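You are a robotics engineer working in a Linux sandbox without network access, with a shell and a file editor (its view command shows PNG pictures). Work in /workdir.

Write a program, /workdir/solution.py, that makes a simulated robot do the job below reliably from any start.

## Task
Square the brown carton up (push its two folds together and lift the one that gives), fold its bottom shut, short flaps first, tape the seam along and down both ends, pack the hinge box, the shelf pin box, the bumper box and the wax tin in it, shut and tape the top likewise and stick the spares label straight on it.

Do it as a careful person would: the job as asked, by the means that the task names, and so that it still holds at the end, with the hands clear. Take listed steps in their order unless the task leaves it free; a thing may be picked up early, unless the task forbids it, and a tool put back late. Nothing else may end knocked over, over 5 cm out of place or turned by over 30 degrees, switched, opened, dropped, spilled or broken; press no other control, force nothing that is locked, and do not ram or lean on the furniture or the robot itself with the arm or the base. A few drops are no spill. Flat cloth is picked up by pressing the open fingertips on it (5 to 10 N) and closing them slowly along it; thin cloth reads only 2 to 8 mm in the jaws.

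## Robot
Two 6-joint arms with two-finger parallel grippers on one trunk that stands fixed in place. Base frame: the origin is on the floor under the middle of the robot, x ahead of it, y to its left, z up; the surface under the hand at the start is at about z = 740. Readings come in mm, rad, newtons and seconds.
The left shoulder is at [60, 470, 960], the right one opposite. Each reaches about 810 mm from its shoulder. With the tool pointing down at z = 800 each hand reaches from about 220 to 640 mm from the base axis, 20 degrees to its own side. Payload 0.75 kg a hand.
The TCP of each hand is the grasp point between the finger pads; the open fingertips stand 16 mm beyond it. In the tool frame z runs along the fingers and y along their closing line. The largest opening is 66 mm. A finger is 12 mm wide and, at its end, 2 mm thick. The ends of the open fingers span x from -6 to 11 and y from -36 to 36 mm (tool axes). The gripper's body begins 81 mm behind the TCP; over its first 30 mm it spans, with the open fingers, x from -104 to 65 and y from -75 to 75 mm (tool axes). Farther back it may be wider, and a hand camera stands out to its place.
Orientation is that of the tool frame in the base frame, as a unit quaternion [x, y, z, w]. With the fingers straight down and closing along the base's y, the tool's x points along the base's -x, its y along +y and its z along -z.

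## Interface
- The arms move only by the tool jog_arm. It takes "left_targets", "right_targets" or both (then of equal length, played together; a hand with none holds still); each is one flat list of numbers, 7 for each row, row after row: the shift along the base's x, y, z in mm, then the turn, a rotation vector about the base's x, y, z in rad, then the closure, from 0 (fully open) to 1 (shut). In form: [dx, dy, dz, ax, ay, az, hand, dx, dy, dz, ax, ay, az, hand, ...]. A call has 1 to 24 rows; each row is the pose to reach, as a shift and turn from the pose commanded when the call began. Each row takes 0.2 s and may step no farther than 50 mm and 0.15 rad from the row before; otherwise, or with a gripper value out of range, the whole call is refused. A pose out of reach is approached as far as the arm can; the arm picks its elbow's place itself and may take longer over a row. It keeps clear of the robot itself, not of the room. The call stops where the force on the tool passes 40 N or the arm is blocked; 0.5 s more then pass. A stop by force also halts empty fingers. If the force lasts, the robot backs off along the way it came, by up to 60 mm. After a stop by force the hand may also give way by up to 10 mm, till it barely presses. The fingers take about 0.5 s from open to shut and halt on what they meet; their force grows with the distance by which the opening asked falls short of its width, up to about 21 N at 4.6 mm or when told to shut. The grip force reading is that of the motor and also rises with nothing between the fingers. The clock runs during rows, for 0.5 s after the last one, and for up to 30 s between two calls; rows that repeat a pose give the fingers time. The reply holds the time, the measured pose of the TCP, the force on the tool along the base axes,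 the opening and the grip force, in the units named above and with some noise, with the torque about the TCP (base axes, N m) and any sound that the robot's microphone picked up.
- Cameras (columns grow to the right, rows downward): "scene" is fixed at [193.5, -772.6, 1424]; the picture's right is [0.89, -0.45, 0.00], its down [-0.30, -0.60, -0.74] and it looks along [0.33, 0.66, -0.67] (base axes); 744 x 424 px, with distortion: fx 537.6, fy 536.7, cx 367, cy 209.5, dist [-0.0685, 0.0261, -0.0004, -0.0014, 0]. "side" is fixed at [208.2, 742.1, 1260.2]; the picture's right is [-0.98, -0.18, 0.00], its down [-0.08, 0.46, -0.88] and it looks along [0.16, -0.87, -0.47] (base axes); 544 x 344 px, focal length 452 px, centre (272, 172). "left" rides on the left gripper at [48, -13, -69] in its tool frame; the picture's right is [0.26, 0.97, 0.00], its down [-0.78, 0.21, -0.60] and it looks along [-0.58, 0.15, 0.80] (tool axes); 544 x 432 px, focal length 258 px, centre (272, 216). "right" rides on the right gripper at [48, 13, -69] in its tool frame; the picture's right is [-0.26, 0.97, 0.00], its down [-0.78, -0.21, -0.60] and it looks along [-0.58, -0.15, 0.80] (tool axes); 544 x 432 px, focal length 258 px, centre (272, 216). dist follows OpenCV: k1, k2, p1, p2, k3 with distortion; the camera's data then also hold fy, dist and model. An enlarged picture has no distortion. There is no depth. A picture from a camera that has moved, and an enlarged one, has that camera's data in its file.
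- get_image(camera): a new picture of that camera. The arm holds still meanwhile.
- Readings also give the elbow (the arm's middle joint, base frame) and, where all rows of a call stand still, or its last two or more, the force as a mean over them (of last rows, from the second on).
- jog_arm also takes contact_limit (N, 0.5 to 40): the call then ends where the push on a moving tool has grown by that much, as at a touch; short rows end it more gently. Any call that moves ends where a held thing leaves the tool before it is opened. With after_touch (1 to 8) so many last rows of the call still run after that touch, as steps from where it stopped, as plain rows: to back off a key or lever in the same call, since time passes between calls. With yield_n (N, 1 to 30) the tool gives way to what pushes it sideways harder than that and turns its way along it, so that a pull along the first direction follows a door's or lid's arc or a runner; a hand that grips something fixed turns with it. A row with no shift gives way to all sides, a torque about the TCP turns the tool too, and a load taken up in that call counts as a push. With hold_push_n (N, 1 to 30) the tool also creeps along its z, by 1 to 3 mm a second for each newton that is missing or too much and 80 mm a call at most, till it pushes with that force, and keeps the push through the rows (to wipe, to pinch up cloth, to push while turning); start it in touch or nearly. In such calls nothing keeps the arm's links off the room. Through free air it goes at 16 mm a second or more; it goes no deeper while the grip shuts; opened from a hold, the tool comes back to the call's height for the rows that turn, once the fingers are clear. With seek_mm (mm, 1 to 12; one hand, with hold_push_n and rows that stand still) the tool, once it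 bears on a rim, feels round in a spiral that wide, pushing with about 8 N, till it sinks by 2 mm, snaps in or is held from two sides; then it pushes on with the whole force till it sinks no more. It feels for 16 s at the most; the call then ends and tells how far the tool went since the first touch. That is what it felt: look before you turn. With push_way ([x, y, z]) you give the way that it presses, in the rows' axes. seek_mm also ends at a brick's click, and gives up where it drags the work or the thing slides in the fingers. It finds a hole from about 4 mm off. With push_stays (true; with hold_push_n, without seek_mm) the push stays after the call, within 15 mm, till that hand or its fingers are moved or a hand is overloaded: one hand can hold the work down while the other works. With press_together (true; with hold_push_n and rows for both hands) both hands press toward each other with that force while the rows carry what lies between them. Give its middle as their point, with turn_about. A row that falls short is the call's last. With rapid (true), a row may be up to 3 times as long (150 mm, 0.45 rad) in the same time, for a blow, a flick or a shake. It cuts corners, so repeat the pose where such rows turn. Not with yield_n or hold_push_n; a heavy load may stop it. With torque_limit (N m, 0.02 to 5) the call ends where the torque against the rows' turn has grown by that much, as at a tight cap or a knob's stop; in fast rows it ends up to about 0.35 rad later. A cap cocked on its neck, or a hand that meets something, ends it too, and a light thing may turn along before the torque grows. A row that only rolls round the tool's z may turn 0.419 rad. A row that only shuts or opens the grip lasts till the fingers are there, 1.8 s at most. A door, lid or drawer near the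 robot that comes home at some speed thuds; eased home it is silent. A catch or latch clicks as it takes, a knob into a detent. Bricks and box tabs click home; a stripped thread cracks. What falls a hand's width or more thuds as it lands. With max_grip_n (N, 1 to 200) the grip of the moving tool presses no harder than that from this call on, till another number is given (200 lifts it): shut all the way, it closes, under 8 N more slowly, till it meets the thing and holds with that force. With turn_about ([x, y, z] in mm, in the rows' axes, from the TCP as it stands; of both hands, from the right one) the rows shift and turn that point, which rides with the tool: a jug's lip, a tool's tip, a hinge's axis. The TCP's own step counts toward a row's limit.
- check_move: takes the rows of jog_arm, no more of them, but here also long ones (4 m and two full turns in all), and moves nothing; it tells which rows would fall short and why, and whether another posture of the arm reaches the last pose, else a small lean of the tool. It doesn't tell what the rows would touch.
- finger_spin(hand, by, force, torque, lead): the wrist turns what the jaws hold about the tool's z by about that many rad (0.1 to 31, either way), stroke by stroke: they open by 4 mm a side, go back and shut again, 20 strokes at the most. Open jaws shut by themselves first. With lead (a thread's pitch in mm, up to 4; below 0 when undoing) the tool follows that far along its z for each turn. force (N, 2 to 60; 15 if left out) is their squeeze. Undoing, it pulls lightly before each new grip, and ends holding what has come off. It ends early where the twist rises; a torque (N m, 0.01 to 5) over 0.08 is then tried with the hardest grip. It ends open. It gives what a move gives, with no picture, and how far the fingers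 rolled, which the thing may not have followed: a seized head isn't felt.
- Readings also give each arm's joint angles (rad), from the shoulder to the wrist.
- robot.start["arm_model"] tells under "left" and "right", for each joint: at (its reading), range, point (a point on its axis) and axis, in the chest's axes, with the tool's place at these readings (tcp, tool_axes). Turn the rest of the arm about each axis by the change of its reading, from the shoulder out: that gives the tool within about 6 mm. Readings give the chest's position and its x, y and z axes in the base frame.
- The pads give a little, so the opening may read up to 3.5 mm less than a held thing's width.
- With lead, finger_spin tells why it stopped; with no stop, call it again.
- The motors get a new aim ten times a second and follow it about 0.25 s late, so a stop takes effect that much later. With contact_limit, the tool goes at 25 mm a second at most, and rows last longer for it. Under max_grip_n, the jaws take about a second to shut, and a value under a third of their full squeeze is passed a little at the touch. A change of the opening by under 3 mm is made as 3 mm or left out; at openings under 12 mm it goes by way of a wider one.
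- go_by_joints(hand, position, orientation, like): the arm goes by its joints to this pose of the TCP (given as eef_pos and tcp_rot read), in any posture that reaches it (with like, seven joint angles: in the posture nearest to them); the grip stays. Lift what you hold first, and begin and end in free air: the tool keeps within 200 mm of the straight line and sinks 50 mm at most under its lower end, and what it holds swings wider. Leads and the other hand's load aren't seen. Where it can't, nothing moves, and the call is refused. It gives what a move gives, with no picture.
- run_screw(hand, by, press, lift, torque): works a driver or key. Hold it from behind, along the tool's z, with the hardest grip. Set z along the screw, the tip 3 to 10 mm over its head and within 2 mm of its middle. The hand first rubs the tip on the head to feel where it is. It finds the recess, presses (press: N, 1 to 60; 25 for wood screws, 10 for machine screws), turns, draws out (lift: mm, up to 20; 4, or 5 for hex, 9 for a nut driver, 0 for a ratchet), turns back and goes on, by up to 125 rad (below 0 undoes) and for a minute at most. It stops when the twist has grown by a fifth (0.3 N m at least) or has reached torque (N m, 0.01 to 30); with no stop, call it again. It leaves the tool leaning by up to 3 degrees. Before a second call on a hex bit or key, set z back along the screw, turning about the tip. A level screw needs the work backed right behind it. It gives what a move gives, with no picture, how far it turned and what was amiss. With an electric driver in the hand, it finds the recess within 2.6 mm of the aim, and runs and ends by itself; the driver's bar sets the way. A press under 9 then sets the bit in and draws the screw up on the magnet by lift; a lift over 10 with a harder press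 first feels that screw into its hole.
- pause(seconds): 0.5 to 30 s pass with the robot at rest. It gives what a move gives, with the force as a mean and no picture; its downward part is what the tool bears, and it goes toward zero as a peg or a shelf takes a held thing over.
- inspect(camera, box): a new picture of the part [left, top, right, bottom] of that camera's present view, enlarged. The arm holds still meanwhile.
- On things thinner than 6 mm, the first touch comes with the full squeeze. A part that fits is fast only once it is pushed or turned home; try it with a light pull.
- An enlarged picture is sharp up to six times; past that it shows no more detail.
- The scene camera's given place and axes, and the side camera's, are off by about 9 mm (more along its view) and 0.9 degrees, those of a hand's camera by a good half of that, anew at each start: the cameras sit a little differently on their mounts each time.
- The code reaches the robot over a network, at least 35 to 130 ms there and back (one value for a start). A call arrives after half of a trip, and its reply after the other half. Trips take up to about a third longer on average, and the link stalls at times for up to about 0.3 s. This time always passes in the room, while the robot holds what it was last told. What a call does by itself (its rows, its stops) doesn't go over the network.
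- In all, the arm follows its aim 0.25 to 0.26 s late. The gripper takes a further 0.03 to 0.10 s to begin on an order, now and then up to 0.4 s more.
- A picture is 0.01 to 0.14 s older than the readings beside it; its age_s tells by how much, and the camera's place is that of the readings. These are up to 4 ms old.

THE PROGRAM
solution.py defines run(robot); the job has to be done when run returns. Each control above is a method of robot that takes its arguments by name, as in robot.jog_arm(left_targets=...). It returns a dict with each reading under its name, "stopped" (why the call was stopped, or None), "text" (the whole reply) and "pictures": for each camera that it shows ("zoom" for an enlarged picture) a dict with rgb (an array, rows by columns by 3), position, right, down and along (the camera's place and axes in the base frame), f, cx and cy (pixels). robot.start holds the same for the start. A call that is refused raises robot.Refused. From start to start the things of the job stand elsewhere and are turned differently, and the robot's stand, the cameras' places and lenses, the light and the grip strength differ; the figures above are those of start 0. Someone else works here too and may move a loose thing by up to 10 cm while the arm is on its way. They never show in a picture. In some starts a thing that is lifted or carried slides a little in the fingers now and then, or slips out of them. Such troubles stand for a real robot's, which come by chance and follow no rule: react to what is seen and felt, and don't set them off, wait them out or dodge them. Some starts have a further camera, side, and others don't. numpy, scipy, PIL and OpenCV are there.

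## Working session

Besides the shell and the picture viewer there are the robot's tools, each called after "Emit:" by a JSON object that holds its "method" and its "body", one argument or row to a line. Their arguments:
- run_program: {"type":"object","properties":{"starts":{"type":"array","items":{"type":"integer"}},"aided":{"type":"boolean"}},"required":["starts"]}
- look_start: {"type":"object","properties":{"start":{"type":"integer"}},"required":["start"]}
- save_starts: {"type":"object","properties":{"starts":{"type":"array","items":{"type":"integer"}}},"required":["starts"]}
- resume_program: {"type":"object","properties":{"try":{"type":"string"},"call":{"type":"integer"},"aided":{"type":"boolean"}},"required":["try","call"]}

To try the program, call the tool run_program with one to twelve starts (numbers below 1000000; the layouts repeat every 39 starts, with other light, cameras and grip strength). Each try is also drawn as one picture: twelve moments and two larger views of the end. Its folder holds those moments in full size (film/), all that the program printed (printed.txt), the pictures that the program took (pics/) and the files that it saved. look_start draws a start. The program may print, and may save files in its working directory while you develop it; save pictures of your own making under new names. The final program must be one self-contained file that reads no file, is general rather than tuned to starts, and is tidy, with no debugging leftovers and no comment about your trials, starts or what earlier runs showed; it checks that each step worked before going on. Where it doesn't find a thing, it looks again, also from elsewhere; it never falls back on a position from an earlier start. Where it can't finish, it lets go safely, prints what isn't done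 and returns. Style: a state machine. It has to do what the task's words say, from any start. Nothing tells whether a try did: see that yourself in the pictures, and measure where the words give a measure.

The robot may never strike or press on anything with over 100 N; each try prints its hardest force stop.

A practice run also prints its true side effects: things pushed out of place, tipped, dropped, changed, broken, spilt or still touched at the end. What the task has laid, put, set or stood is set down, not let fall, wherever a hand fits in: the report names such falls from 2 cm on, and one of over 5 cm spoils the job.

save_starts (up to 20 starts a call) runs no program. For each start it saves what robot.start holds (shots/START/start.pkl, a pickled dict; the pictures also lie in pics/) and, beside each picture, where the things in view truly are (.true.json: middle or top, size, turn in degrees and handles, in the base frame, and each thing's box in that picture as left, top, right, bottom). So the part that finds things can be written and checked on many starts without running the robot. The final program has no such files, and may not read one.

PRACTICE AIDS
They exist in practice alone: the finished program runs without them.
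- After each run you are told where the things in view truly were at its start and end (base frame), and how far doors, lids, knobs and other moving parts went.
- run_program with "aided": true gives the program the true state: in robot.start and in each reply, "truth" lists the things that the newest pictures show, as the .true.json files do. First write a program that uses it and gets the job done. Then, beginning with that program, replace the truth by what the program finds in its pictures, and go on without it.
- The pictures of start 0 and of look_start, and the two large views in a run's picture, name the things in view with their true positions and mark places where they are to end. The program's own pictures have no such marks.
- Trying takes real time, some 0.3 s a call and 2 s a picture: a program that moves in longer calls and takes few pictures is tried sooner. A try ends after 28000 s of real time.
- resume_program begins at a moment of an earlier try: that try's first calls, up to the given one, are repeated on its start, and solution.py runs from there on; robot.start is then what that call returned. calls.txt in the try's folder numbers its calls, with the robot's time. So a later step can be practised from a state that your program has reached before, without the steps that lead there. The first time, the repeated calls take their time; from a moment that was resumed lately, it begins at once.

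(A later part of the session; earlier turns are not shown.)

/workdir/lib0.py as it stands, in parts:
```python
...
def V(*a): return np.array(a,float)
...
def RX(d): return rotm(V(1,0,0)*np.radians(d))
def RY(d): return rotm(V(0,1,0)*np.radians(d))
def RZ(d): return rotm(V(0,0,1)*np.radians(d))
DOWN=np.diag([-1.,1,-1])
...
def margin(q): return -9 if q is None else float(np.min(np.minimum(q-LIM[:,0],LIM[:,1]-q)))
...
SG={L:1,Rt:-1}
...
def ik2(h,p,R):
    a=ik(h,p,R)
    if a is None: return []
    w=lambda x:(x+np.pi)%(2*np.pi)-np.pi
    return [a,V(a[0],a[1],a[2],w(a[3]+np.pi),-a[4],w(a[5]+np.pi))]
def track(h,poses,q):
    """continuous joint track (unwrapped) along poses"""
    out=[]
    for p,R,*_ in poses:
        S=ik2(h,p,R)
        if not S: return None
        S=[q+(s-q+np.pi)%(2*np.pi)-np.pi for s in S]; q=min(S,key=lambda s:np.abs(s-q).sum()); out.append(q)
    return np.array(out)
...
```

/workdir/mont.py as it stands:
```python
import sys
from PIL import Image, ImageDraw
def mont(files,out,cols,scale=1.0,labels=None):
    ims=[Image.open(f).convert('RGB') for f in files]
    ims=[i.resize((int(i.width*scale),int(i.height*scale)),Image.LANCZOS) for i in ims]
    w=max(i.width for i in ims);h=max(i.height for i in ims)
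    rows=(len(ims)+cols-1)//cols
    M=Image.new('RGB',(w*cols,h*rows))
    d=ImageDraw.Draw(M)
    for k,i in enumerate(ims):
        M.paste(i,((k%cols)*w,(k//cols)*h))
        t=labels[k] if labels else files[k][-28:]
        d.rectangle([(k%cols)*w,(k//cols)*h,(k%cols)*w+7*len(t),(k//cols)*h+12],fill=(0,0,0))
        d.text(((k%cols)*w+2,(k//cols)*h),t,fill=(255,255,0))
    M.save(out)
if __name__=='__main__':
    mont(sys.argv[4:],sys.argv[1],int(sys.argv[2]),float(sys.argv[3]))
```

```bash
cd /workdir && ls && cat lib0.py && cat e.py && cat mk.sh lr.sh
```

```text
ana.py
e.py
idn.py
lay.py
lib0.py
lr.sh
mk.sh
mont.py
pics
runs
shots
solution.py
start0
t.py
v
import numpy as np, cv2, time, pickle
from scipy.spatial.transform import Rotation as Rot
np.set_printoptions(precision=1,suppress=True,linewidth=200)
def V(*a): return np.array(a,float)
def unit(v): v=np.asarray(v,float); return v/np.linalg.norm(v)
def rotm(v): return Rot.from_rotvec(v).as_matrix()
def rotv(R): return Rot.from_matrix(R).as_rotvec()
def RX(d): return rotm(V(1,0,0)*np.radians(d))
def RY(d): return rotm(V(0,1,0)*np.radians(d))
def RZ(d): return rotm(V(0,0,1)*np.radians(d))
DOWN=np.diag([-1.,1,-1])
def frame(z,y):
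    z=unit(z); y=unit(np.asarray(y,float)-z*np.dot(y,z)); return np.column_stack([np.cross(y,z),y,z])
class Bot:
    def __init__(s,robot,grip=None):
        s.r=robot; s.last=robot.start
        s.g=grip or {'left':0.,'right':0.}
        s.truth=robot.start.get('truth')
    def up(s,r):
        if 'left_eef_pos' in r: s.last=r
        if 'truth' in r: s.truth=r['truth']
        return r
    def p(s,h): return np.array(s.last[h+'_eef_pos'],float)
    def R(s,h): return Rot.from_quat(s.last[h+'_tcp_rot']).as_matrix()
    def F(s,h): return np.array(s.last[h+'_wrist_force'],float)
    def q(s,h): return np.array(s.last[h+'_joint angles'],float)
    def path(s,h,way,step=30,astep=0.12):
        """way: list of (p,R,g) ; returns dense absolute list"""
        out=[];p0,R0,g0=s.p(h),s.R(h),s.g[h]
        for p,R,g in way:
            p=p0 if p is None else np.asarray(p,float); R=R0 if R is None else R; g=g0 if g is None else g
            w=rotv(R@R0.T); n=max(1,int(np.ceil(max(np.linalg.norm(p-p0)/step,np.linalg.norm(w)/astep))))
            for i in range(1,n+1): out.append((p0+(p-p0)*i/n,rotm(w*i/n)@R0,g))
            p0,R0,g0=p,R,g
        return out
    def play(s,paths,**kw):
        n=max(len(p) for p in paths.values())
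        paths={h:p+[p[-1]]*(n-len(p)) for h,p in paths.items()}
        ref={h:(s.p(h),s.R(h)) for h in paths}
        for i in range(0,n,24):
            a={}
            for h,P in paths.items():
                rows=[]
                for p,R,g in P[i:i+24]:
                    rows+=[*(p-ref[h][0]),*rotv(R@ref[h][1].T),g]
                a[h+'_targets']=[float(x) for x in rows]
                ref[h]=P[i:i+24][-1][:2]; s.g[h]=P[i:i+24][-1][2]
            r=s.up(s.r.jog_arm(**a,**kw))
            if r['stopped']: print('STOP',r['stopped']); break
        return r
    def go(s,h,p=None,R=None,g=None,step=30,astep=0.12,fix=0,**kw):
        if p is None: p=s.p(h)
        if R is None: R=s.R(h)
        r=s.play({h:s.path(h,[(p,R,g)],step,astep)},**kw)
        for i in range(fix):
            r=s.play({h:s.path(h,[(p,R,g)],step,astep)},**kw)
        return r
    def grip(s,h,g,n=1,**kw):
        s.g[h]=g
        return s.up(s.r.jog_arm(**{h+'_targets':[0,0,0,0,0,0,g]*n},**kw))
    def show(s,tag='',hs=('left','right')):
        for h in hs:
            print(tag,h[0],'t',s.last['clock'],'p',s.p(h),'z',np.round(s.R(h)[:,2],2).tolist(),'y',np.round(s.R(h)[:,1],2).tolist(),'F',s.F(h),'T',s.last[h+'_wrist_torque'],'op',s.last[h+'_opening'],s.last[h+'_grasp_force'],'q',np.round(s.q(h),2).tolist())
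    def pic(s,c): return s.up(s.r.get_image(camera=c))['pictures'][c]
    def zoom(s,c,box): return s.up(s.r.inspect(camera=c,box=[int(b) for b in box]))['pictures']['zoom']
    def th(s,name):
        for t in s.truth or []:
            if t['name']==name: return t
    def carton(s,tag=''):
        o=[]
        for t in s.truth or []:
            n=t['name']
            if n=='brown carton': o.append(f"C{t['centre']} yaw{t['yaw']} tilt{t['tilt']}")
            elif n.startswith('brown carton') and 'now' in t: o.append(''.join(w[0] if w!='bottom' else 'B' for w in n.split()[2:])+f"={t['now']:.0f}")
        print(tag,' '.join(o))
def proj(cam,P):
    d=np.atleast_2d(P)-cam['position']; x=d@cam['right'];y=d@cam['down'];z=d@cam['along']
    return np.stack([cam['cx']+cam['f']*x/z,cam['cy']+cam['f']*y/z],-1)
LIM=np.array([[-3.054,3.054],[-1.815,1.222],[0.035,3.107],[-3.054,3.054],[-1.833,2.199],[-3.054,3.054]])
L1,L2,L3,OFF=305.94,300.,199.7,np.arctan2(60,300)
def _ry(a): c,s=np.cos(a),np.sin(a); return np.array([[c,0,s],[0,1,0],[-s,0,c]])
def _rx(a): c,s=np.cos(a),np.sin(a); return np.array([[1,0,0],[0,c,-s],[0,s,c]])
def _rz(a): c,s=np.cos(a),np.sin(a); return np.array([[c,-s,0],[s,c,0],[0,0,1]])
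T0=np.array([[0,0,1.],[0,1,0],[-1,0,0]])
def sh(h): return V(60,470 if h=='left' else -470,960)
def fk(h,q):
    q=np.asarray(q,float)
    if len(q)==7: q=q[[0,1,3,4,5,6]]
    s=-1 if h=='left' else 1
    A=_rz(s*q[0])@_ry(q[1]); e=sh(h)+A@V(60,0,300)
    A=A@_ry(q[2]-np.pi/2); w=e+A@V(L2,0,0)
    A=A@_rx(s*q[3])@_ry(q[4])@_rx(s*q[5])
    return w+A@V(L3,0,0),A@T0,e,w
def ik(h,p,R,near=None):
    s=-1 if h=='left' else 1
    w=np.asarray(p,float)-R[:,2]*L3-sh(h); d=np.linalg.norm(w)
    c=(d*d-L1*L1-L2*L2)/(2*L1*L2)
    if abs(c)>1: return None
    q3=np.arccos(c); q1=np.arctan2(w[1],w[0])
    q2=np.arctan2(np.hypot(w[0],w[1]),w[2])-np.arctan2(L2*np.sin(q3),L1+L2*np.cos(q3))-OFF
    q3+=OFF; M=(_rz(q1)@_ry(q2+q3-np.pi/2)).T@R@T0.T
    out=[]
    for k in (1,-1):
        q5=k*np.arccos(np.clip(M[0,0],-1,1)); q4=np.arctan2(k*M[1,0],-k*M[2,0]); q6=np.arctan2(k*M[0,1],k*M[0,2])
        out.append(V(s*q1,q2,q3,s*q4,q5,s*q6))
    if near is not None:
        near=np.asarray(near,float)
        if len(near)==7: near=near[[0,1,3,4,5,6]]
        return min(out,key=lambda q:np.abs(q-near).sum())
    return min(out,key=lambda q:abs(q[3]))
def margin(q): return -9 if q is None else float(np.min(np.minimum(q-LIM[:,0],LIM[:,1]-q)))
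KQ=V(65,300,240,65,140,50)
def jac(h,q):
    q=np.asarray(q,float)
    if len(q)==7: q=q[[0,1,3,4,5,6]]
    J=np.zeros((6,6)); p0,R0,_,_=fk(h,q)
    for j in range(6):
        d=np.zeros(6);d[j]=1e-5; p1,R1,_,_=fk(h,q+d); J[:3,j]=(p1-p0)/1e-2; J[3:,j]=rotv(R1@R0.T)/1e-5
    return J
def comp(h,q,F):
    J=jac(h,q); d=J@((J[:3].T@F)/KQ); return d[:3]*1000,d[3:]
def nudge(b,d,n=1,hold=1,**kw):
    a={}
    n=max([n]+[int(np.ceil(max(np.linalg.norm(dp)/40,np.linalg.norm(dw)/.12))) for dp,dw in d.values()])
    for h,(dp,dw) in d.items():
        rows=[]
        for i in list(range(1,n+1))+[n]*hold: rows+=[*(dp*i/n),*(dw*i/n),b.g[h]]
        a[h+'_targets']=[float(x) for x in rows]
    r=b.up(b.r.jog_arm(**a,**kw))
    if r['stopped']: print('STOP',r['stopped'][:90])
    return r
def brief(b,tag=''):
    t=b.th('brown carton right wall') or b.th('brown carton left wall'); c=b.th('brown carton')
    print(tag,'L',b.p('left'),b.F('left'),'R',b.p('right'),b.F('right'),'w',t and t['now'],c and (c['centre'],c['yaw'],c['tilt']))
def gun(b,tag=''):
    g=b.th('red tape gun'); h='right'
    print(tag,'p',b.p(h),'F',b.F(h),'T',b.last[h+'_wrist_torque'],'op',b.last[h+'_opening'],g and (g['centre'],g['yaw'],g['tilt'],g['handles'][0]))
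def joints(b,h,p,R,like=None):
    kw={} if like is None else {'like':[float(x) for x in np.insert(like,2,0)]}
    return b.up(b.r.go_by_joints(hand=h,position=[float(x) for x in p],orientation=[float(x) for x in Rot.from_matrix(R).as_quat()],**kw))
def lookat(h,P,d,dist,y):
    """tool pose whose camera looks along d at P from dist; y = rough closing axis"""
    al=V(-.58,.15 if h=='left' else -.15,.8); al=unit(al); cp=V(48,-13 if h=='left' else 13,-69)
    A=frame(al,V(0,1,0)); Bm=frame(d,y); R=Bm@A.T
    return np.asarray(P,float)-unit(d)*dist-R@cp,R
def q6(b,h): return b.q(h)[[0,1,3,4,5,6]]
def jpath(b,h,p,R,g=None,dq=0.08,q0=None,like=None):
    q0=q6(b,h) if q0 is None else q0; q1=ik(h,p,R,q0 if like is None else like)
    assert q1 is not None,'unreachable'
    n=max(1,int(np.ceil(np.abs((q1-q0)*V(1,1,1,.6,.8,.6)).max()/dq)))
    while True:
        P=[fk(h,q0+(q1-q0)*i/n)[:2] for i in range(n+1)]
        if all(np.linalg.norm(a[0]-c[0])<40 and np.linalg.norm(rotv(a[1]@c[1].T))<.13 for a,c in zip(P,P[1:])): break
        n+=2
    return [(a,c,b.g[h] if g is None else g) for a,c in P[1:]]
def jgo(b,h,p,R,g=None,**kw): return b.play({h:jpath(b,h,p,R,g,**kw)})
L,Rt='left','right'
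def rel(b,paths,ref,**kw):
    """play absolute paths as steps from the poses in ref"""
    n=max(len(p) for p in paths.values())
    paths={h:p+[p[-1]]*(n-len(p)) for h,p in paths.items()}; ref=dict(ref)
    for i in range(0,n,24):
        a={}
        for h,P in paths.items():
            rows=[]
            for p,R,g in P[i:i+24]: rows+=[*(p-ref[h][0]),*rotv(R@ref[h][1].T),g]
            a[h+'_targets']=[float(x) for x in rows]; ref[h]=P[i:i+24][-1][:2]; b.g[h]=P[i:i+24][-1][2]
        r=b.up(b.r.jog_arm(**a,**kw))
        if r['stopped']: print('STOP',r['stopped'][:90]); break
    return r
def dense(way,g,step=30,astep=.12):
    out=[]
    for (p0,R0),(p,R) in zip(way,way[1:]):
        w=rotv(R@R0.T); n=max(1,int(np.ceil(max(np.linalg.norm(p-p0)/step,np.linalg.norm(w)/astep))))
        out+=[(p0+(p-p0)*i/n,rotm(w*i/n)@R0,g) for i in range(1,n+1)]
    return out
def both(b,T,g=None,fix=0,step=30,**kw):
    for i in range(fix+1):
        n=max(len(b.path(h,[(p,R,None)],step)) for h,(p,R) in T.items()); P={}
        for h,(p,R) in T.items():
            p0,R0=b.p(h),b.R(h); w=rotv(R@R0.T)
            P[h]=[(p0+(p-p0)*k/n,rotm(w*k/n)@R0,b.g[h] if g is None else g) for k in range(1,n+1)]
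        r=b.play(P,**kw)
    return r
def touch(b,h,d,dist,lim=5,step=4):
    n=int(np.ceil(dist/step)); r=b.up(b.r.jog_arm(**{h+'_targets':[float(x) for i in range(1,n+1) for x in (*(np.asarray(d)*step*i),0,0,0,b.g[h])]},contact_limit=lim))
    return r['stopped']
def wall(b):
    t=b.th('brown carton right wall') or b.th('brown carton left wall'); return t and t['now']
def tbox(b):
    l,r=b.th('brown carton left wall'),b.th('brown carton right wall')
    l,r=V(*l['centre']),V(*r['centre'])
    if l[1]<r[1]: l,r=r,l
    d=l-r; return (l+r)/2,RZ(np.degrees(np.arctan2(-d[0],d[1])))
SG={L:1,Rt:-1}
def side(h,beta): return RX(-SG[h]*beta)@RZ(-SG[h]*90)@DOWN
def ik2(h,p,R):
    a=ik(h,p,R)
    if a is None: return []
    w=lambda x:(x+np.pi)%(2*np.pi)-np.pi
    return [a,V(a[0],a[1],a[2],w(a[3]+np.pi),-a[4],w(a[5]+np.pi))]
def track(h,poses,q):
    """continuous joint track (unwrapped) along poses"""
    out=[]
    for p,R,*_ in poses:
        S=ik2(h,p,R)
        if not S: return None
        S=[q+(s-q+np.pi)%(2*np.pi)-np.pi for s in S]; q=min(S,key=lambda s:np.abs(s-q).sum()); out.append(q)
    return np.array(out)
def plan(h,poses):
    best=(-9,None)
    for q in ik2(h,*poses[0][:2]):
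        Q=track(h,poses,q)
        if Q is None: return best
        m=min(margin(x) for x in Q)
        if m>best[0]: best=(m,Q)
    return best
def side(h,beta): return RX(-SG[h]*beta)@RZ(SG[h]*90)@DOWN
def cpose(h,c,Y,phi,out,beta=52):
    R=Y@RY(phi)@side(h,beta); return c+Y@V(0,SG[h]*(122+out),0)-R@V(7,0,16),R
def clamp(b,c,Y,phi,lagmax=16,pr=None):
    ey=Y[:,1]; T={h:cpose(h,c,Y,phi,0) for h in SG}
    gap=lambda:(b.p(L)-b.p(Rt))@ey
    lag=0
    for i in range(14):
        g0=gap(); d={}
        for h in SG:
            e=T[h][0]-b.p(h); e-=ey*(e@ey)
            d[h]=(0.7*e-SG[h]*ey*4,0.7*rotv(T[h][1]@b.R(h).T))
        nudge(b,d,1,0); s=8-(g0-gap()); lag=lag+s if s>3 else max(0,lag+s-2)
        if pr: pr('lag %.0f'%lag)
        if lag>lagmax: break
def run(robot):
    b=Bot(robot,{L:.2,Rt:.2})
    def pr(t):
        print(t,[ (b.p(h)+b.R(h)@V(7,0,16)).round(0).tolist() for h in SG],[float(b.F(h)[1]) for h in SG],[(b.th('brown carton %s wall'%h) or {}).get('centre') for h in SG],wall(b),[(b.th('brown carton %s bottom flap'%h) or {}).get('centre') for h in (L,)])
    c,Y=tbox(b); c=c+Y@V(-25,0,0); G=.6
    both(b,{h:(b.p(h)+V(0,SG[h]*10,120 if h==L else 0),b.R(h)) for h in SG},G)
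    c2=V(400,-130,876+25)
    way=[(c,Y,-45),(c+V(-10,10,60),Y,-30),((c+c2)/2*V(1,1,0)+V(0,0,935),Y,-5),(c2+V(0,0,45),RZ(0),25),(c2+V(0,0,20),RZ(0),45)]
    Q={h:plan(h,[cpose(h,*w,0) for w in way]) for h in SG}; print({h:(Q[h][0],Q[h][1][0]) for h in SG})
    b.play({h:jpath(b,h,cpose(h,c,Y,-45,60)[0]+V(0,0,60),cpose(h,c,Y,-45,40)[1],G) for h in SG}); b.show()
    both(b,{h:cpose(h,c,Y,-45,25) for h in SG},fix=1); pr('at')
    clamp(b,c,Y,-45,pr=pr)
    for a,e in zip(way,way[1:]):
        P={h:[cpose(h,a[0]+(e[0]-a[0])*k/8,e[1],a[2]+(e[2]-a[2])*k/8,0)+(G,) for k in range(1,9)] for h in SG}
        rel(b,P,{h:cpose(h,*a,0) for h in SG}); pr(e[2])
    for i in range(3): nudge(b,{h:(V(0,0,-10),V(0,0,0)) for h in SG},2,0); pr('dn')
    nudge(b,{h:(V(0,SG[h]*60,0),V(0,0,0)) for h in SG},5,0); pr('rel'); b.carton()
    b.pic('scene'); b.pic('side')
#!/bin/bash
cat lib0.py e.py > solution.py; date +%T
#!/bin/bash
# montage of the pictures of the last run: lr.sh cols scale [glob]
d=$(ls -d runs/* | sort -V | tail -1)
python3 mont.py v/a.png ${1:-3} ${2:-1} $(ls $d/pics/${3:-*}.png | grep -v '/000_')
echo $d
```

```bash
cd /workdir && ls runs | tail -40 && diff runs/027_start0/solution.py lib0.py | grep '^<' | cut -c3- | tail -80; echo ------; diff runs/028_start0/solution.py lib0.py | grep '^<' | cut -c3- | tail -80
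```

```text
003_start11
004_start0
005_start0
006_start0
007_start0
008_start0
009_start0
010_start0
011_start0
012_start0
013_start0
014_start0
015_start0
016_start0
017_start0
018_start0
019_start0
020_start0
021_start0
022_start0
023_start0
024_start0
025_start0
026_start0
027_start0
028_start0
029_start0
030_start0
031_start0
032_start0
033_start0
def run(robot):
    b=Bot(robot)
    c=b.th('brown carton'); Y=RZ(c['yaw']+90); O=V(*c['centre'][:2],740)
    W=lambda *p:O+Y@V(*p)
    R={L:Y@RX(-30)@RZ(90)@DOWN,Rt:Y@RX(30)@RZ(-90)@DOWN}
    T={L:W(0,130,2)-R[L]@V(7,0,16),Rt:W(0,-300,2)-R[Rt]@V(7,0,16)}
    both(b,{h:(T[h]+V(0,0,100),R[h]) for h in R},.2)
    both(b,{h:(T[h]+V(0,0,16),R[h]) for h in R},fix=1)
    P={}
    for h in R: touch(b,h,V(0,0,-1),40); P[h]=V(*T[h][:2],b.p(h)[2]+1)
    P[L]+=Y@V(0,-8,0)
    def step(dF,dR=V(0,0,0),dFl=None):
        d={}
        for h,s in ((L,-1),(Rt,1)):
            e=P[h]-b.p(h)
            if h==Rt: e=Y@(Y.T@e*V(1,0,1))+dR; P[h]=P[h]+dR
            dp,dw=comp(h,b.q(h),Y@(V(0,s*dF,0) if (h==Rt or dFl is None) else dFl))
            if h==L and dFl is not None: e[2]=0
            d[h]=(dp+0.8*e,dw+0.8*rotv(R[h]@b.R(h).T))
        r=nudge(b,d,2,2); brief(b)
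    step(0,Y@V(0,14,0)); step(5); step(0,V(0,0,18),V(0,0,-10))
    F=5
    while wall(b)<4 and F<24: step(3,dFl=V(0,-2,0)); F+=3
    print('F',F)
    # arc
    p0=b.p(Rt); k0=V(7+.16*10,0,6); C0=p0+R[Rt]@k0
    th0=np.radians(7); B=C0+Y@V(0,172*np.cos(th0),-172*np.sin(th0))
    def pose(th):
        t=np.radians(th); s=np.interp(th,[25,80],[10,20]); tilt=np.interp(th,[25,85,135],[30,-20,-28])
        Rr=Y@RX(tilt)@RZ(-90)@DOWN; Fd=np.interp(th,[7,20,35],[F,10,4])
        p=B+Y@V(0,-172*np.cos(t),172*np.sin(t))-Rr@V(7+.16*s,0,16-s)
        dp,dw=comp(Rt,ik(Rt,p,Rr,b.q(Rt)),Y@V(0,Fd,0))
        return p+dp,rotm(dw)@Rr
    prev=7; pl=(b.p(L),b.R(L))
    for th in (15,25,35,45,55,65,75,85,95,105,115,125,135,140):
        a,e=pose(prev),pose(th); d={Rt:(e[0]-a[0],rotv(e[1]@a[1].T))}
        if th==25: d[L]=comp(L,b.q(L),Y@V(0,8,4))
        if th==85: d[L]=(Y@V(0,50,30),V(0,0,0))
        if th==95: d[L]=(Y@V(0,60,90),V(0,0,0))
        r=nudge(b,d,2,0); brief(b,th); prev=th
    b.pic('scene')
    for i in range(4): nudge(b,{Rt:(Y@V(0,-40,25),V(0,0,0))},3,0); brief(b,'rel')
------
def run(robot):
    b=Bot(robot,{L:.2,Rt:.2})
    c=b.th('brown carton'); Y=RZ(c['yaw']+90); F=17
    Rr=Y@RX(30)@RZ(-90)@DOWN
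    p0=b.p(Rt); k0=V(7+.16*10,0,6); C0=p0+Rr@k0
    th0=np.radians(7); B=C0+Y@V(0,172*np.cos(th0),-172*np.sin(th0))
    def pose(th):
        t=np.radians(th); s=np.interp(th,[25,80],[10,16]); Fd=np.interp(th,[7,20,35,70,90],[F,13,8,6,10])
        p=B+Y@V(0,-172*np.cos(t),172*np.sin(t))-Rr@V(7+.16*s,0,16-s)
        dp,dw=comp(Rt,ik(Rt,p,Rr,b.q(Rt)),Y@V(0,Fd,0))
        return p+dp,rotm(dw)@Rr
    prev=7
    for th in (15,25,35,45,55,65,75,85,95):
        a,e=pose(prev),pose(th); d={Rt:(e[0]-a[0],rotv(e[1]@a[1].T))}
        if th==35: d[L]=comp(L,b.q(L),Y@V(0,4,4))
        r=nudge(b,d,2,0); brief(b,th); prev=th
    for dy,dz in ((12,-8),(8,-8),(4,-10),(2,-10),(0,-10),(0,-10),(0,-8),(0,-8)):
        nudge(b,{Rt:(Y@V(0,dy,dz),V(0,0,0))},2,0); brief(b,'dn')
    b.pic('scene'); b.pic('side')
    for i in range(5): nudge(b,{Rt:(Y@V(0,-40,15),V(0,0,0))},3,0); brief(b,'rel')
```

View /workdir/start0/pics/000_scene.png

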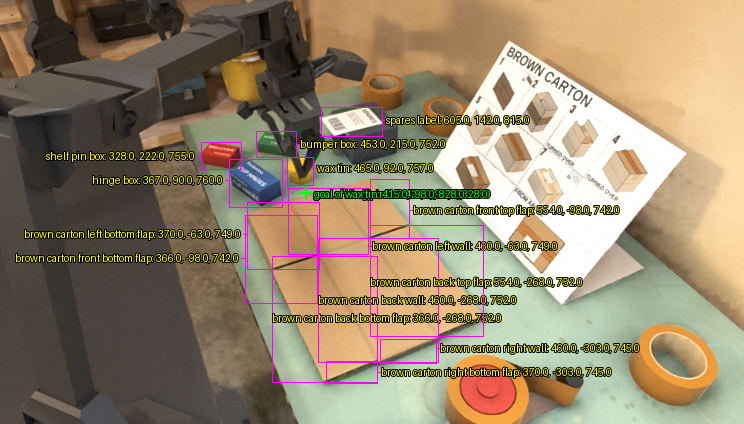

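View /workdir/start0/pics/000_side.png

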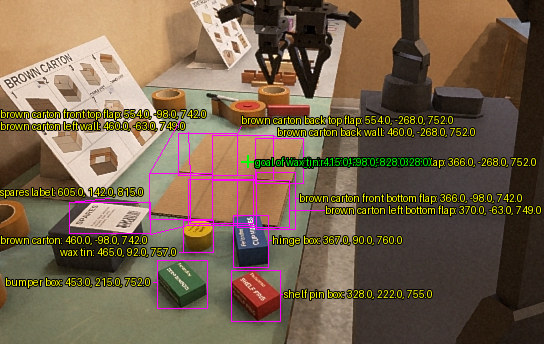

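```bash
cd /workdir && cat shots/0/pics/*scene*.true.json 2>/dev/null | head -c 6000; ls shots/0 shots/0/pics; cat lay.py; nproc; free -g
```

```text
{"time_s": 0.0, "things": [{"name": "brown carton", "centre": [460.0, -98.0, 742.0], "size": [240.0, 101.0, 4.0], "yaw": -90.0, "tilt": 0, "foot_top_z": [740.0, 743.0]}, {"name": "hinge box", "centre": [367.0, 90.0, 760.0], "size": [100.0, 52.0, 40.0], "yaw": -70.0, "tilt": 0, "foot_top_z": [740.0, 780.0], "box": [229, 159, 282, 207]}, {"name": "brown carton inside", "top": [415.0, -98.0, 828.0], "size": [228.0, 158.0], "yaw": -90.0}, {"name": "shelf pin box", "centre": [328.0, 222.0, 755.0], "size": [70.0, 45.0, 30.0], "yaw": 138.0, "tilt": 0, "foot_top_z": [740.0, 770.0], "box": [201, 142, 241, 169]}, {"name": "bumper box", "centre": [453.0, 215.0, 752.0], "size": [75.0, 48.0, 25.0], "yaw": 140.0, "tilt": 0, "foot_top_z": [740.0, 765.0], "box": [256, 131, 296, 157]}, {"name": "wax tin", "centre": [465.0, 92.0, 757.0], "size": [54.0, 54.0, 34.0], "yaw": -99.0, "tilt": 0, "foot_top_z": [740.0, 774.0], "box": [287, 157, 313, 185]}, {"name": "spares label", "centre": [605.0, 142.0, 815.0], "size": [76.0, 114.0, 0.0], "yaw": -90.0, "tilt": 0, "foot_top_z": [814.0, 816.0], "box": [321, 107, 382, 136]}, {"name": "brown carton back bottom flap", "centre": [366.0, -268.0, 752.0], "handles": [[331.0, -307.0, 752.0]], "moves": "turns", "axis": [0.0, -1.0, 0.0], "pivot": [409.0, -268.0, 752.0], "now": 0.0, "shut_open": [90.0, 0.0], "box": [272, 256, 377, 382]}, {"name": "brown carton front bottom flap", "centre": [366.0, -98.0, 742.0], "handles": [[331.0, -59.0, 742.0]], "moves": "turns", "axis": [0.0, 1.0, 0.0], "pivot": [409.0, -98.0, 742.0], "now": 0.0, "shut_open": [90.0, 0.0], "box": [245, 215, 317, 303]}, {"name": "brown carton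 back wall", "centre": [460.0, -268.0, 752.0], "moves": "turns", "axis": [-1.0, 0.0, 0.0], "pivot": [460.0, -388.0, 750.0], "now": 178.0, "shut_open": [90.0, 0.0], "box": [318, 238, 438, 362]}, {"name": "brown carton left bottom flap", "centre": [370.0, -63.0, 749.0], "handles": [[335.0, -90.0, 750.0]], "moves": "turns", "axis": [0.0, -1.0, 0.03], "pivot": [413.0, -63.0, 749.0], "now": 0.0, "shut_open": [90.0, 0.0], "box": [247, 202, 319, 269]}, {"name": "brown carton right bottom flap", "centre": [370.0, -303.0, 745.0], "handles": [[335.0, -276.0, 744.0]], "moves": "turns", "axis": [0.0, 1.0, -0.03], "pivot": [413.0, -303.0, 745.0], "now": -0.0, "shut_open": [90.0, 0.0], "box": [326, 361, 377, 383]}, {"name": "brown carton left wall", "centre": [460.0, -63.0, 749.0], "moves": "turns", "axis": [-1.0, 0.0, 0.0], "pivot": [460.0, -148.0, 750.0], "now": 2.0, "shut_open": [90.0, 0.0], "box": [288, 188, 368, 254]}, {"name": "brown carton right wall", "centre": [460.0, -303.0, 745.0], "moves": "turns", "axis": [-1.0, 0.0, 0.0], "pivot": [460.0, -218.0, 743.0], "now": 2.0, "shut_open": [90.0, 0.0], "box": [380, 339, 436, 363]}, {"name": "brown carton back top flap", "centre": [554.0, -268.0, 752.0], "handles": [[589.0, -268.0, 752.0]], "moves": "turns", "axis": [0.0, 1.0, 0.0], "pivot": [511.0, -268.0, 752.0], "now": 0.0, "shut_open": [90.0, 0.0], "box": [370, 225, 483, 336]}, {"name": "brown carton front top flap", "centre": [554.0, -98.0, 742.0], "handles": [[589.0, -98.0, 742.0]], "moves": "turns", "axis": [0.0, -1.0, 0.0], "pivot": [511.0, -98.0, 742.0], "now": 0.0, "shut_open": [90.0, 0.0], "box": [370, 179, 409, 238]}]}shots/0:
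pics
start.pkl

shots/0/pics:
000_left.json
000_left.png
000_left.true.json
000_right.json
000_right.png
000_right.true.json
000_scene.json
000_scene.png
000_scene.true.json
000_side.json
000_side.png
000_side.true.json
import json,glob,numpy as np,cv2,pickle
def things(s):
    T={}
    for f in glob.glob(f'shots/{s}/pics/*.true.json'):
        for t in json.load(open(f))['things']:
            T.setdefault((t['name'],tuple(t.get('centre',[0]))),t)
    return list(T.values())
if __name__=='__main__':
    S=.2; W,H=270,150
    M=np.full((H*7,W*6,3),255,np.uint8)
    for s in range(39):
        im=np.full((H,W,3),255,np.uint8)
        def px(x,y): return (int((520-y)*S),int((880-x)*S))
        def rect(c,l,w,yaw,col):
            a=np.radians(yaw);u=np.array([np.cos(a),np.sin(a)]);v=np.array([-u[1],u[0]])
            cv2.polylines(im,[np.array([px(*(np.array(c[:2])+i*l/2*u+j*w/2*v)) for i,j in((1,1),(1,-1),(-1,-1),(-1,1))])],True,col,1)
        cv2.line(im,px(130,0),px(880,0),(220,220,220)); cv2.line(im,px(400,520),px(400,-830),(220,220,220))
        for y in (470,-470): cv2.circle(im,px(60,y),int(600*S),(255,220,200))
        for t in things(s):
            n=t['name']
            if n=='brown carton':
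                a=np.radians(t['yaw']); rect(np.array(t['centre'][:2])+85*np.array([np.cos(a),np.sin(a)]),410,274,t['yaw'],(30,100,160))
            elif 'size' in t and 'centre' in t and not n.startswith('brown'):
                col={'hinge box':(255,0,0),'shelf pin box':(0,0,255),'bumper box':(0,160,0),'wax tin':(0,200,220),'red tape gun':(160,0,160),'spares label':(0,0,0)}.get(n,(150,150,150))
                rect(t['centre'],*t['size'][:2],t['yaw'],col)
        cv2.putText(im,str(s),(3,12),0,.45,(0,0,0)); cv2.rectangle(im,(0,0),(W-1,H-1),(0,0,0))
        M[s//6*H:s//6*H+H,s%6*W:s%6*W+W]=im
    cv2.imwrite('v/a.png',M)
2
               total        used        free      shared  buff/cache   available
Mem:               3           0           3           0           0           3
Swap:              0           0           0
```

```bash
cd /workdir && python3 lay.py && cat ana.py && tail -5 runs/028_start0/calls.txt
```

```text
import json,numpy as np,cv2
from lib0 import *
def load(f):
    f=f.replace('.png','').replace('.json','')
    c=json.load(open(f+'.json'))
    for k in ['position','right','down','along']: c[k]=np.array(c[k],float)
    c['rgb']=cv2.imread(f+'.png')[:,:,::-1].copy(); return c
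def projd(c,P):
    d=np.atleast_2d(P)-c['position']; x=d@c['right'];y=d@c['down'];z=d@c['along']
    x=x/z;y=y/z
    if 'dist' in c:
        k1,k2,p1,p2,k3=c['dist']; r2=x*x+y*y; s=1+k1*r2+k2*r2*r2+k3*r2**3
        x,y=x*s+2*p1*x*y+p2*(r2+2*x*x),y*s+p1*(r2+2*y*y)+2*p2*x*y
    u=np.stack([c['cx']+c['f']*x,c['cy']+c.get('fy',c['f'])*y],-1); u[z<=1]=-1e4
    return u
def ortho(c,z,x0,x1,y0,y1,s=2.0,grid=20):
    """image: columns = +x, rows = -y"""
    X,Y=np.meshgrid(np.arange(x0,x1,1/s),np.arange(y1,y0,-1/s))
    u=projd(c,np.stack([X.ravel(),Y.ravel(),np.full(X.size,z)],1)).astype(np.float32)
    im=cv2.remap(c['rgb'],u[:,0].reshape(X.shape)-0.5,u[:,1].reshape(X.shape)-0.5,cv2.INTER_LINEAR)
    if grid:
        for x in range(int(np.ceil(x0/grid)*grid),x1,grid):
            for y in range(int(np.ceil(y0/grid)*grid),y1,grid):
                cv2.circle(im,(int((x-x0)*s),int((y1-y)*s)),1,(0,0,255),-1)
            if x%(2*grid)==0: cv2.putText(im,str(x),(int((x-x0)*s)-12,10),0,0.35,(255,255,0),1)
        for y in range(int(np.ceil(y0/grid)*grid),y1,grid):
            if y%(2*grid)==0: cv2.putText(im,str(y),(0,int((y1-y)*s)+4),0,0.35,(255,255,0),1)
    return im
def save(im,f='v/a.png'): cv2.imwrite(f,np.ascontiguousarray(im[:,:,::-1]))
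32 35.9 s jog_arm
33 37.0 s jog_arm
34 38.2 s jog_arm
35 39.4 s jog_arm
36 40.5 s jog_arm
```

View /workdir/v/a.png

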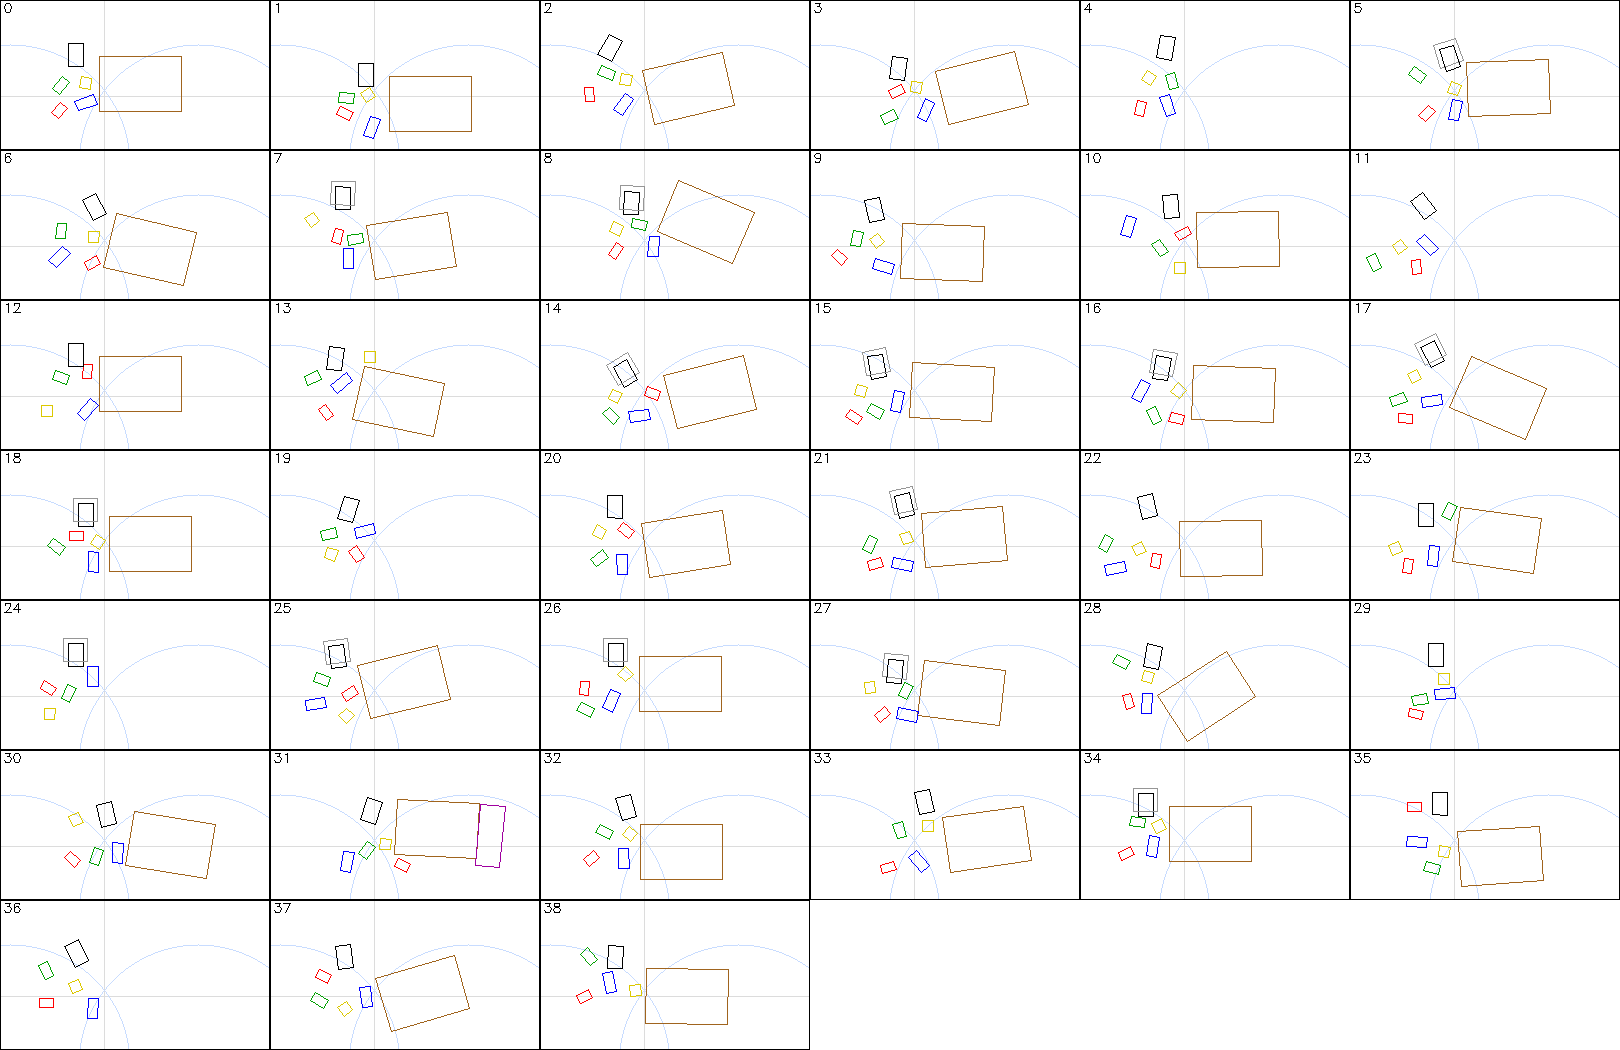

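```bash
cd /workdir && cat > t.py <<'E'
from lib0 import *
np.set_printoptions(precision=2)
c=V(440,-210,825); Y=RZ(0)
c2=V(385,-110,876+25)
for nm,sd in (('camup',1),('housup',-1)):
  for beta in (52,62):
    def cp(h,c,Y,phi,out):
        R=Y@RY(phi)@RX(-SG[h]*beta)@RZ(sd*SG[h]*90)@DOWN; return c+Y@V(0,SG[h]*(122+out),0)-R@V(7,0,16),R
    way=[(c,Y,-45),(c+V(-10,10,60),Y,-30),((c+c2)/2*V(1,1,0)+V(0,0,935),Y,-5),(c2+V(0,0,45),RZ(0),25),(c2+V(0,0,0),RZ(0),45)]
    for h in SG:
        P=[cp(h,a[0]+(e[0]-a[0])*k/8,e[1],a[2]+(e[2]-a[2])*k/8,0) for a,e in zip(way,way[1:]) for k in range(9)]
        for q in ik2(h,*P[0]):
            Q=track(h,P,q)
            print(nm,beta,h,None if Q is None else (round(min(margin(x) for x in Q),2),Q[0],Q[-1],np.abs(Q[:,4]).min().round(2)))
E
python3 t.py
```

```text
camup 52 left (-2.1, array([ 0.92,  0.83,  1.49, -0.42, -0.32,  2.57]), array([ 0.6 ,  0.73,  1.38, -1.92, -1.27,  5.16]), np.float64(0.24))
camup 52 left (0.33, array([ 0.92,  0.83,  1.49,  2.72,  0.32, -0.57]), array([0.6 , 0.73, 1.38, 1.22, 1.27, 2.02]), np.float64(0.24))
camup 52 right (-1.76, array([-0.12,  0.48,  2.32, -1.37, -1.02,  2.61]), array([ 0.15,  0.51,  1.8 , -2.13, -1.51,  4.81]), np.float64(0.96))
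camup 52 right (0.69, array([-0.12,  0.48,  2.32,  1.77,  1.02, -0.53]), array([0.15, 0.51, 1.8 , 1.01, 1.51, 1.67]), np.float64(0.96))
camup 62 left (-1.91, array([ 0.86,  0.88,  1.48, -0.68, -0.54,  2.78]), array([ 0.59,  0.69,  1.55, -1.71, -1.18,  4.96]), np.float64(0.47))
camup 62 left (0.34, array([ 0.86,  0.88,  1.48,  2.46,  0.54, -0.36]), array([0.59, 0.69, 1.55, 1.43, 1.18, 1.82]), np.float64(0.47))
camup 62 right (-1.63, array([-0.18,  0.59,  2.21, -1.52, -1.19,  2.66]), array([ 0.11,  0.5 ,  1.92, -1.98, -1.47,  4.69]), np.float64(1.16))
camup 62 right (0.63, array([-0.18,  0.59,  2.21,  1.63,  1.19, -0.49]), array([0.11, 0.5 , 1.92, 1.17, 1.47, 1.54]), np.float64(1.16))
housup 52 left (0.41, array([ 0.95,  0.81,  1.48, -0.38, -0.29, -0.59]), array([ 0.6 ,  0.75,  1.3 , -1.94, -1.28,  2.07]), np.float64(0.21))
housup 52 left (-2.15, array([0.95, 0.81, 1.48, 2.76, 0.29, 2.55]), array([0.6 , 0.75, 1.3 , 1.2 , 1.28, 5.21]), np.float64(0.21))
housup 52 right (0.32, array([-0.1 ,  0.44,  2.36, -1.35, -1.01, -0.53]), array([ 0.17,  0.51,  1.76, -2.12, -1.52,  1.71]), np.float64(0.94))
housup 52 right (-1.8, array([-0.1 ,  0.44,  2.36,  1.8 ,  1.01,  2.61]), array([0.17, 0.51, 1.76, 1.02, 1.52, 4.85]), np.float64(0.94))
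housup 62 left (0.37, array([ 0.88,  0.86,  1.49, -0.66, -0.52, -0.37]), array([ 0.59,  0.7 ,  1.49, -1.73, -1.19,  1.87]), np.float64(0.45))
housup 62 left (-1.96, array([0.88, 0.86, 1.49, 2.48, 0.52, 2.78]), array([0.59, 0.7 , 1.49, 1.42, 1.19, 5.01]), np.float64(0.45))
housup 62 right (0.35, array([-0.16,  0.55,  2.25, -1.5 , -1.19, -0.49]), array([ 0.13,  0.5 ,  1.88, -1.97, -1.48,  1.59]), np.float64(1.15))
housup 62 right (-1.68, array([-0.16,  0.55,  2.25,  1.64,  1.19,  2.65]), array([0.13, 0.5 , 1.88, 1.17, 1.48, 4.73]), np.float64(1.15))
```

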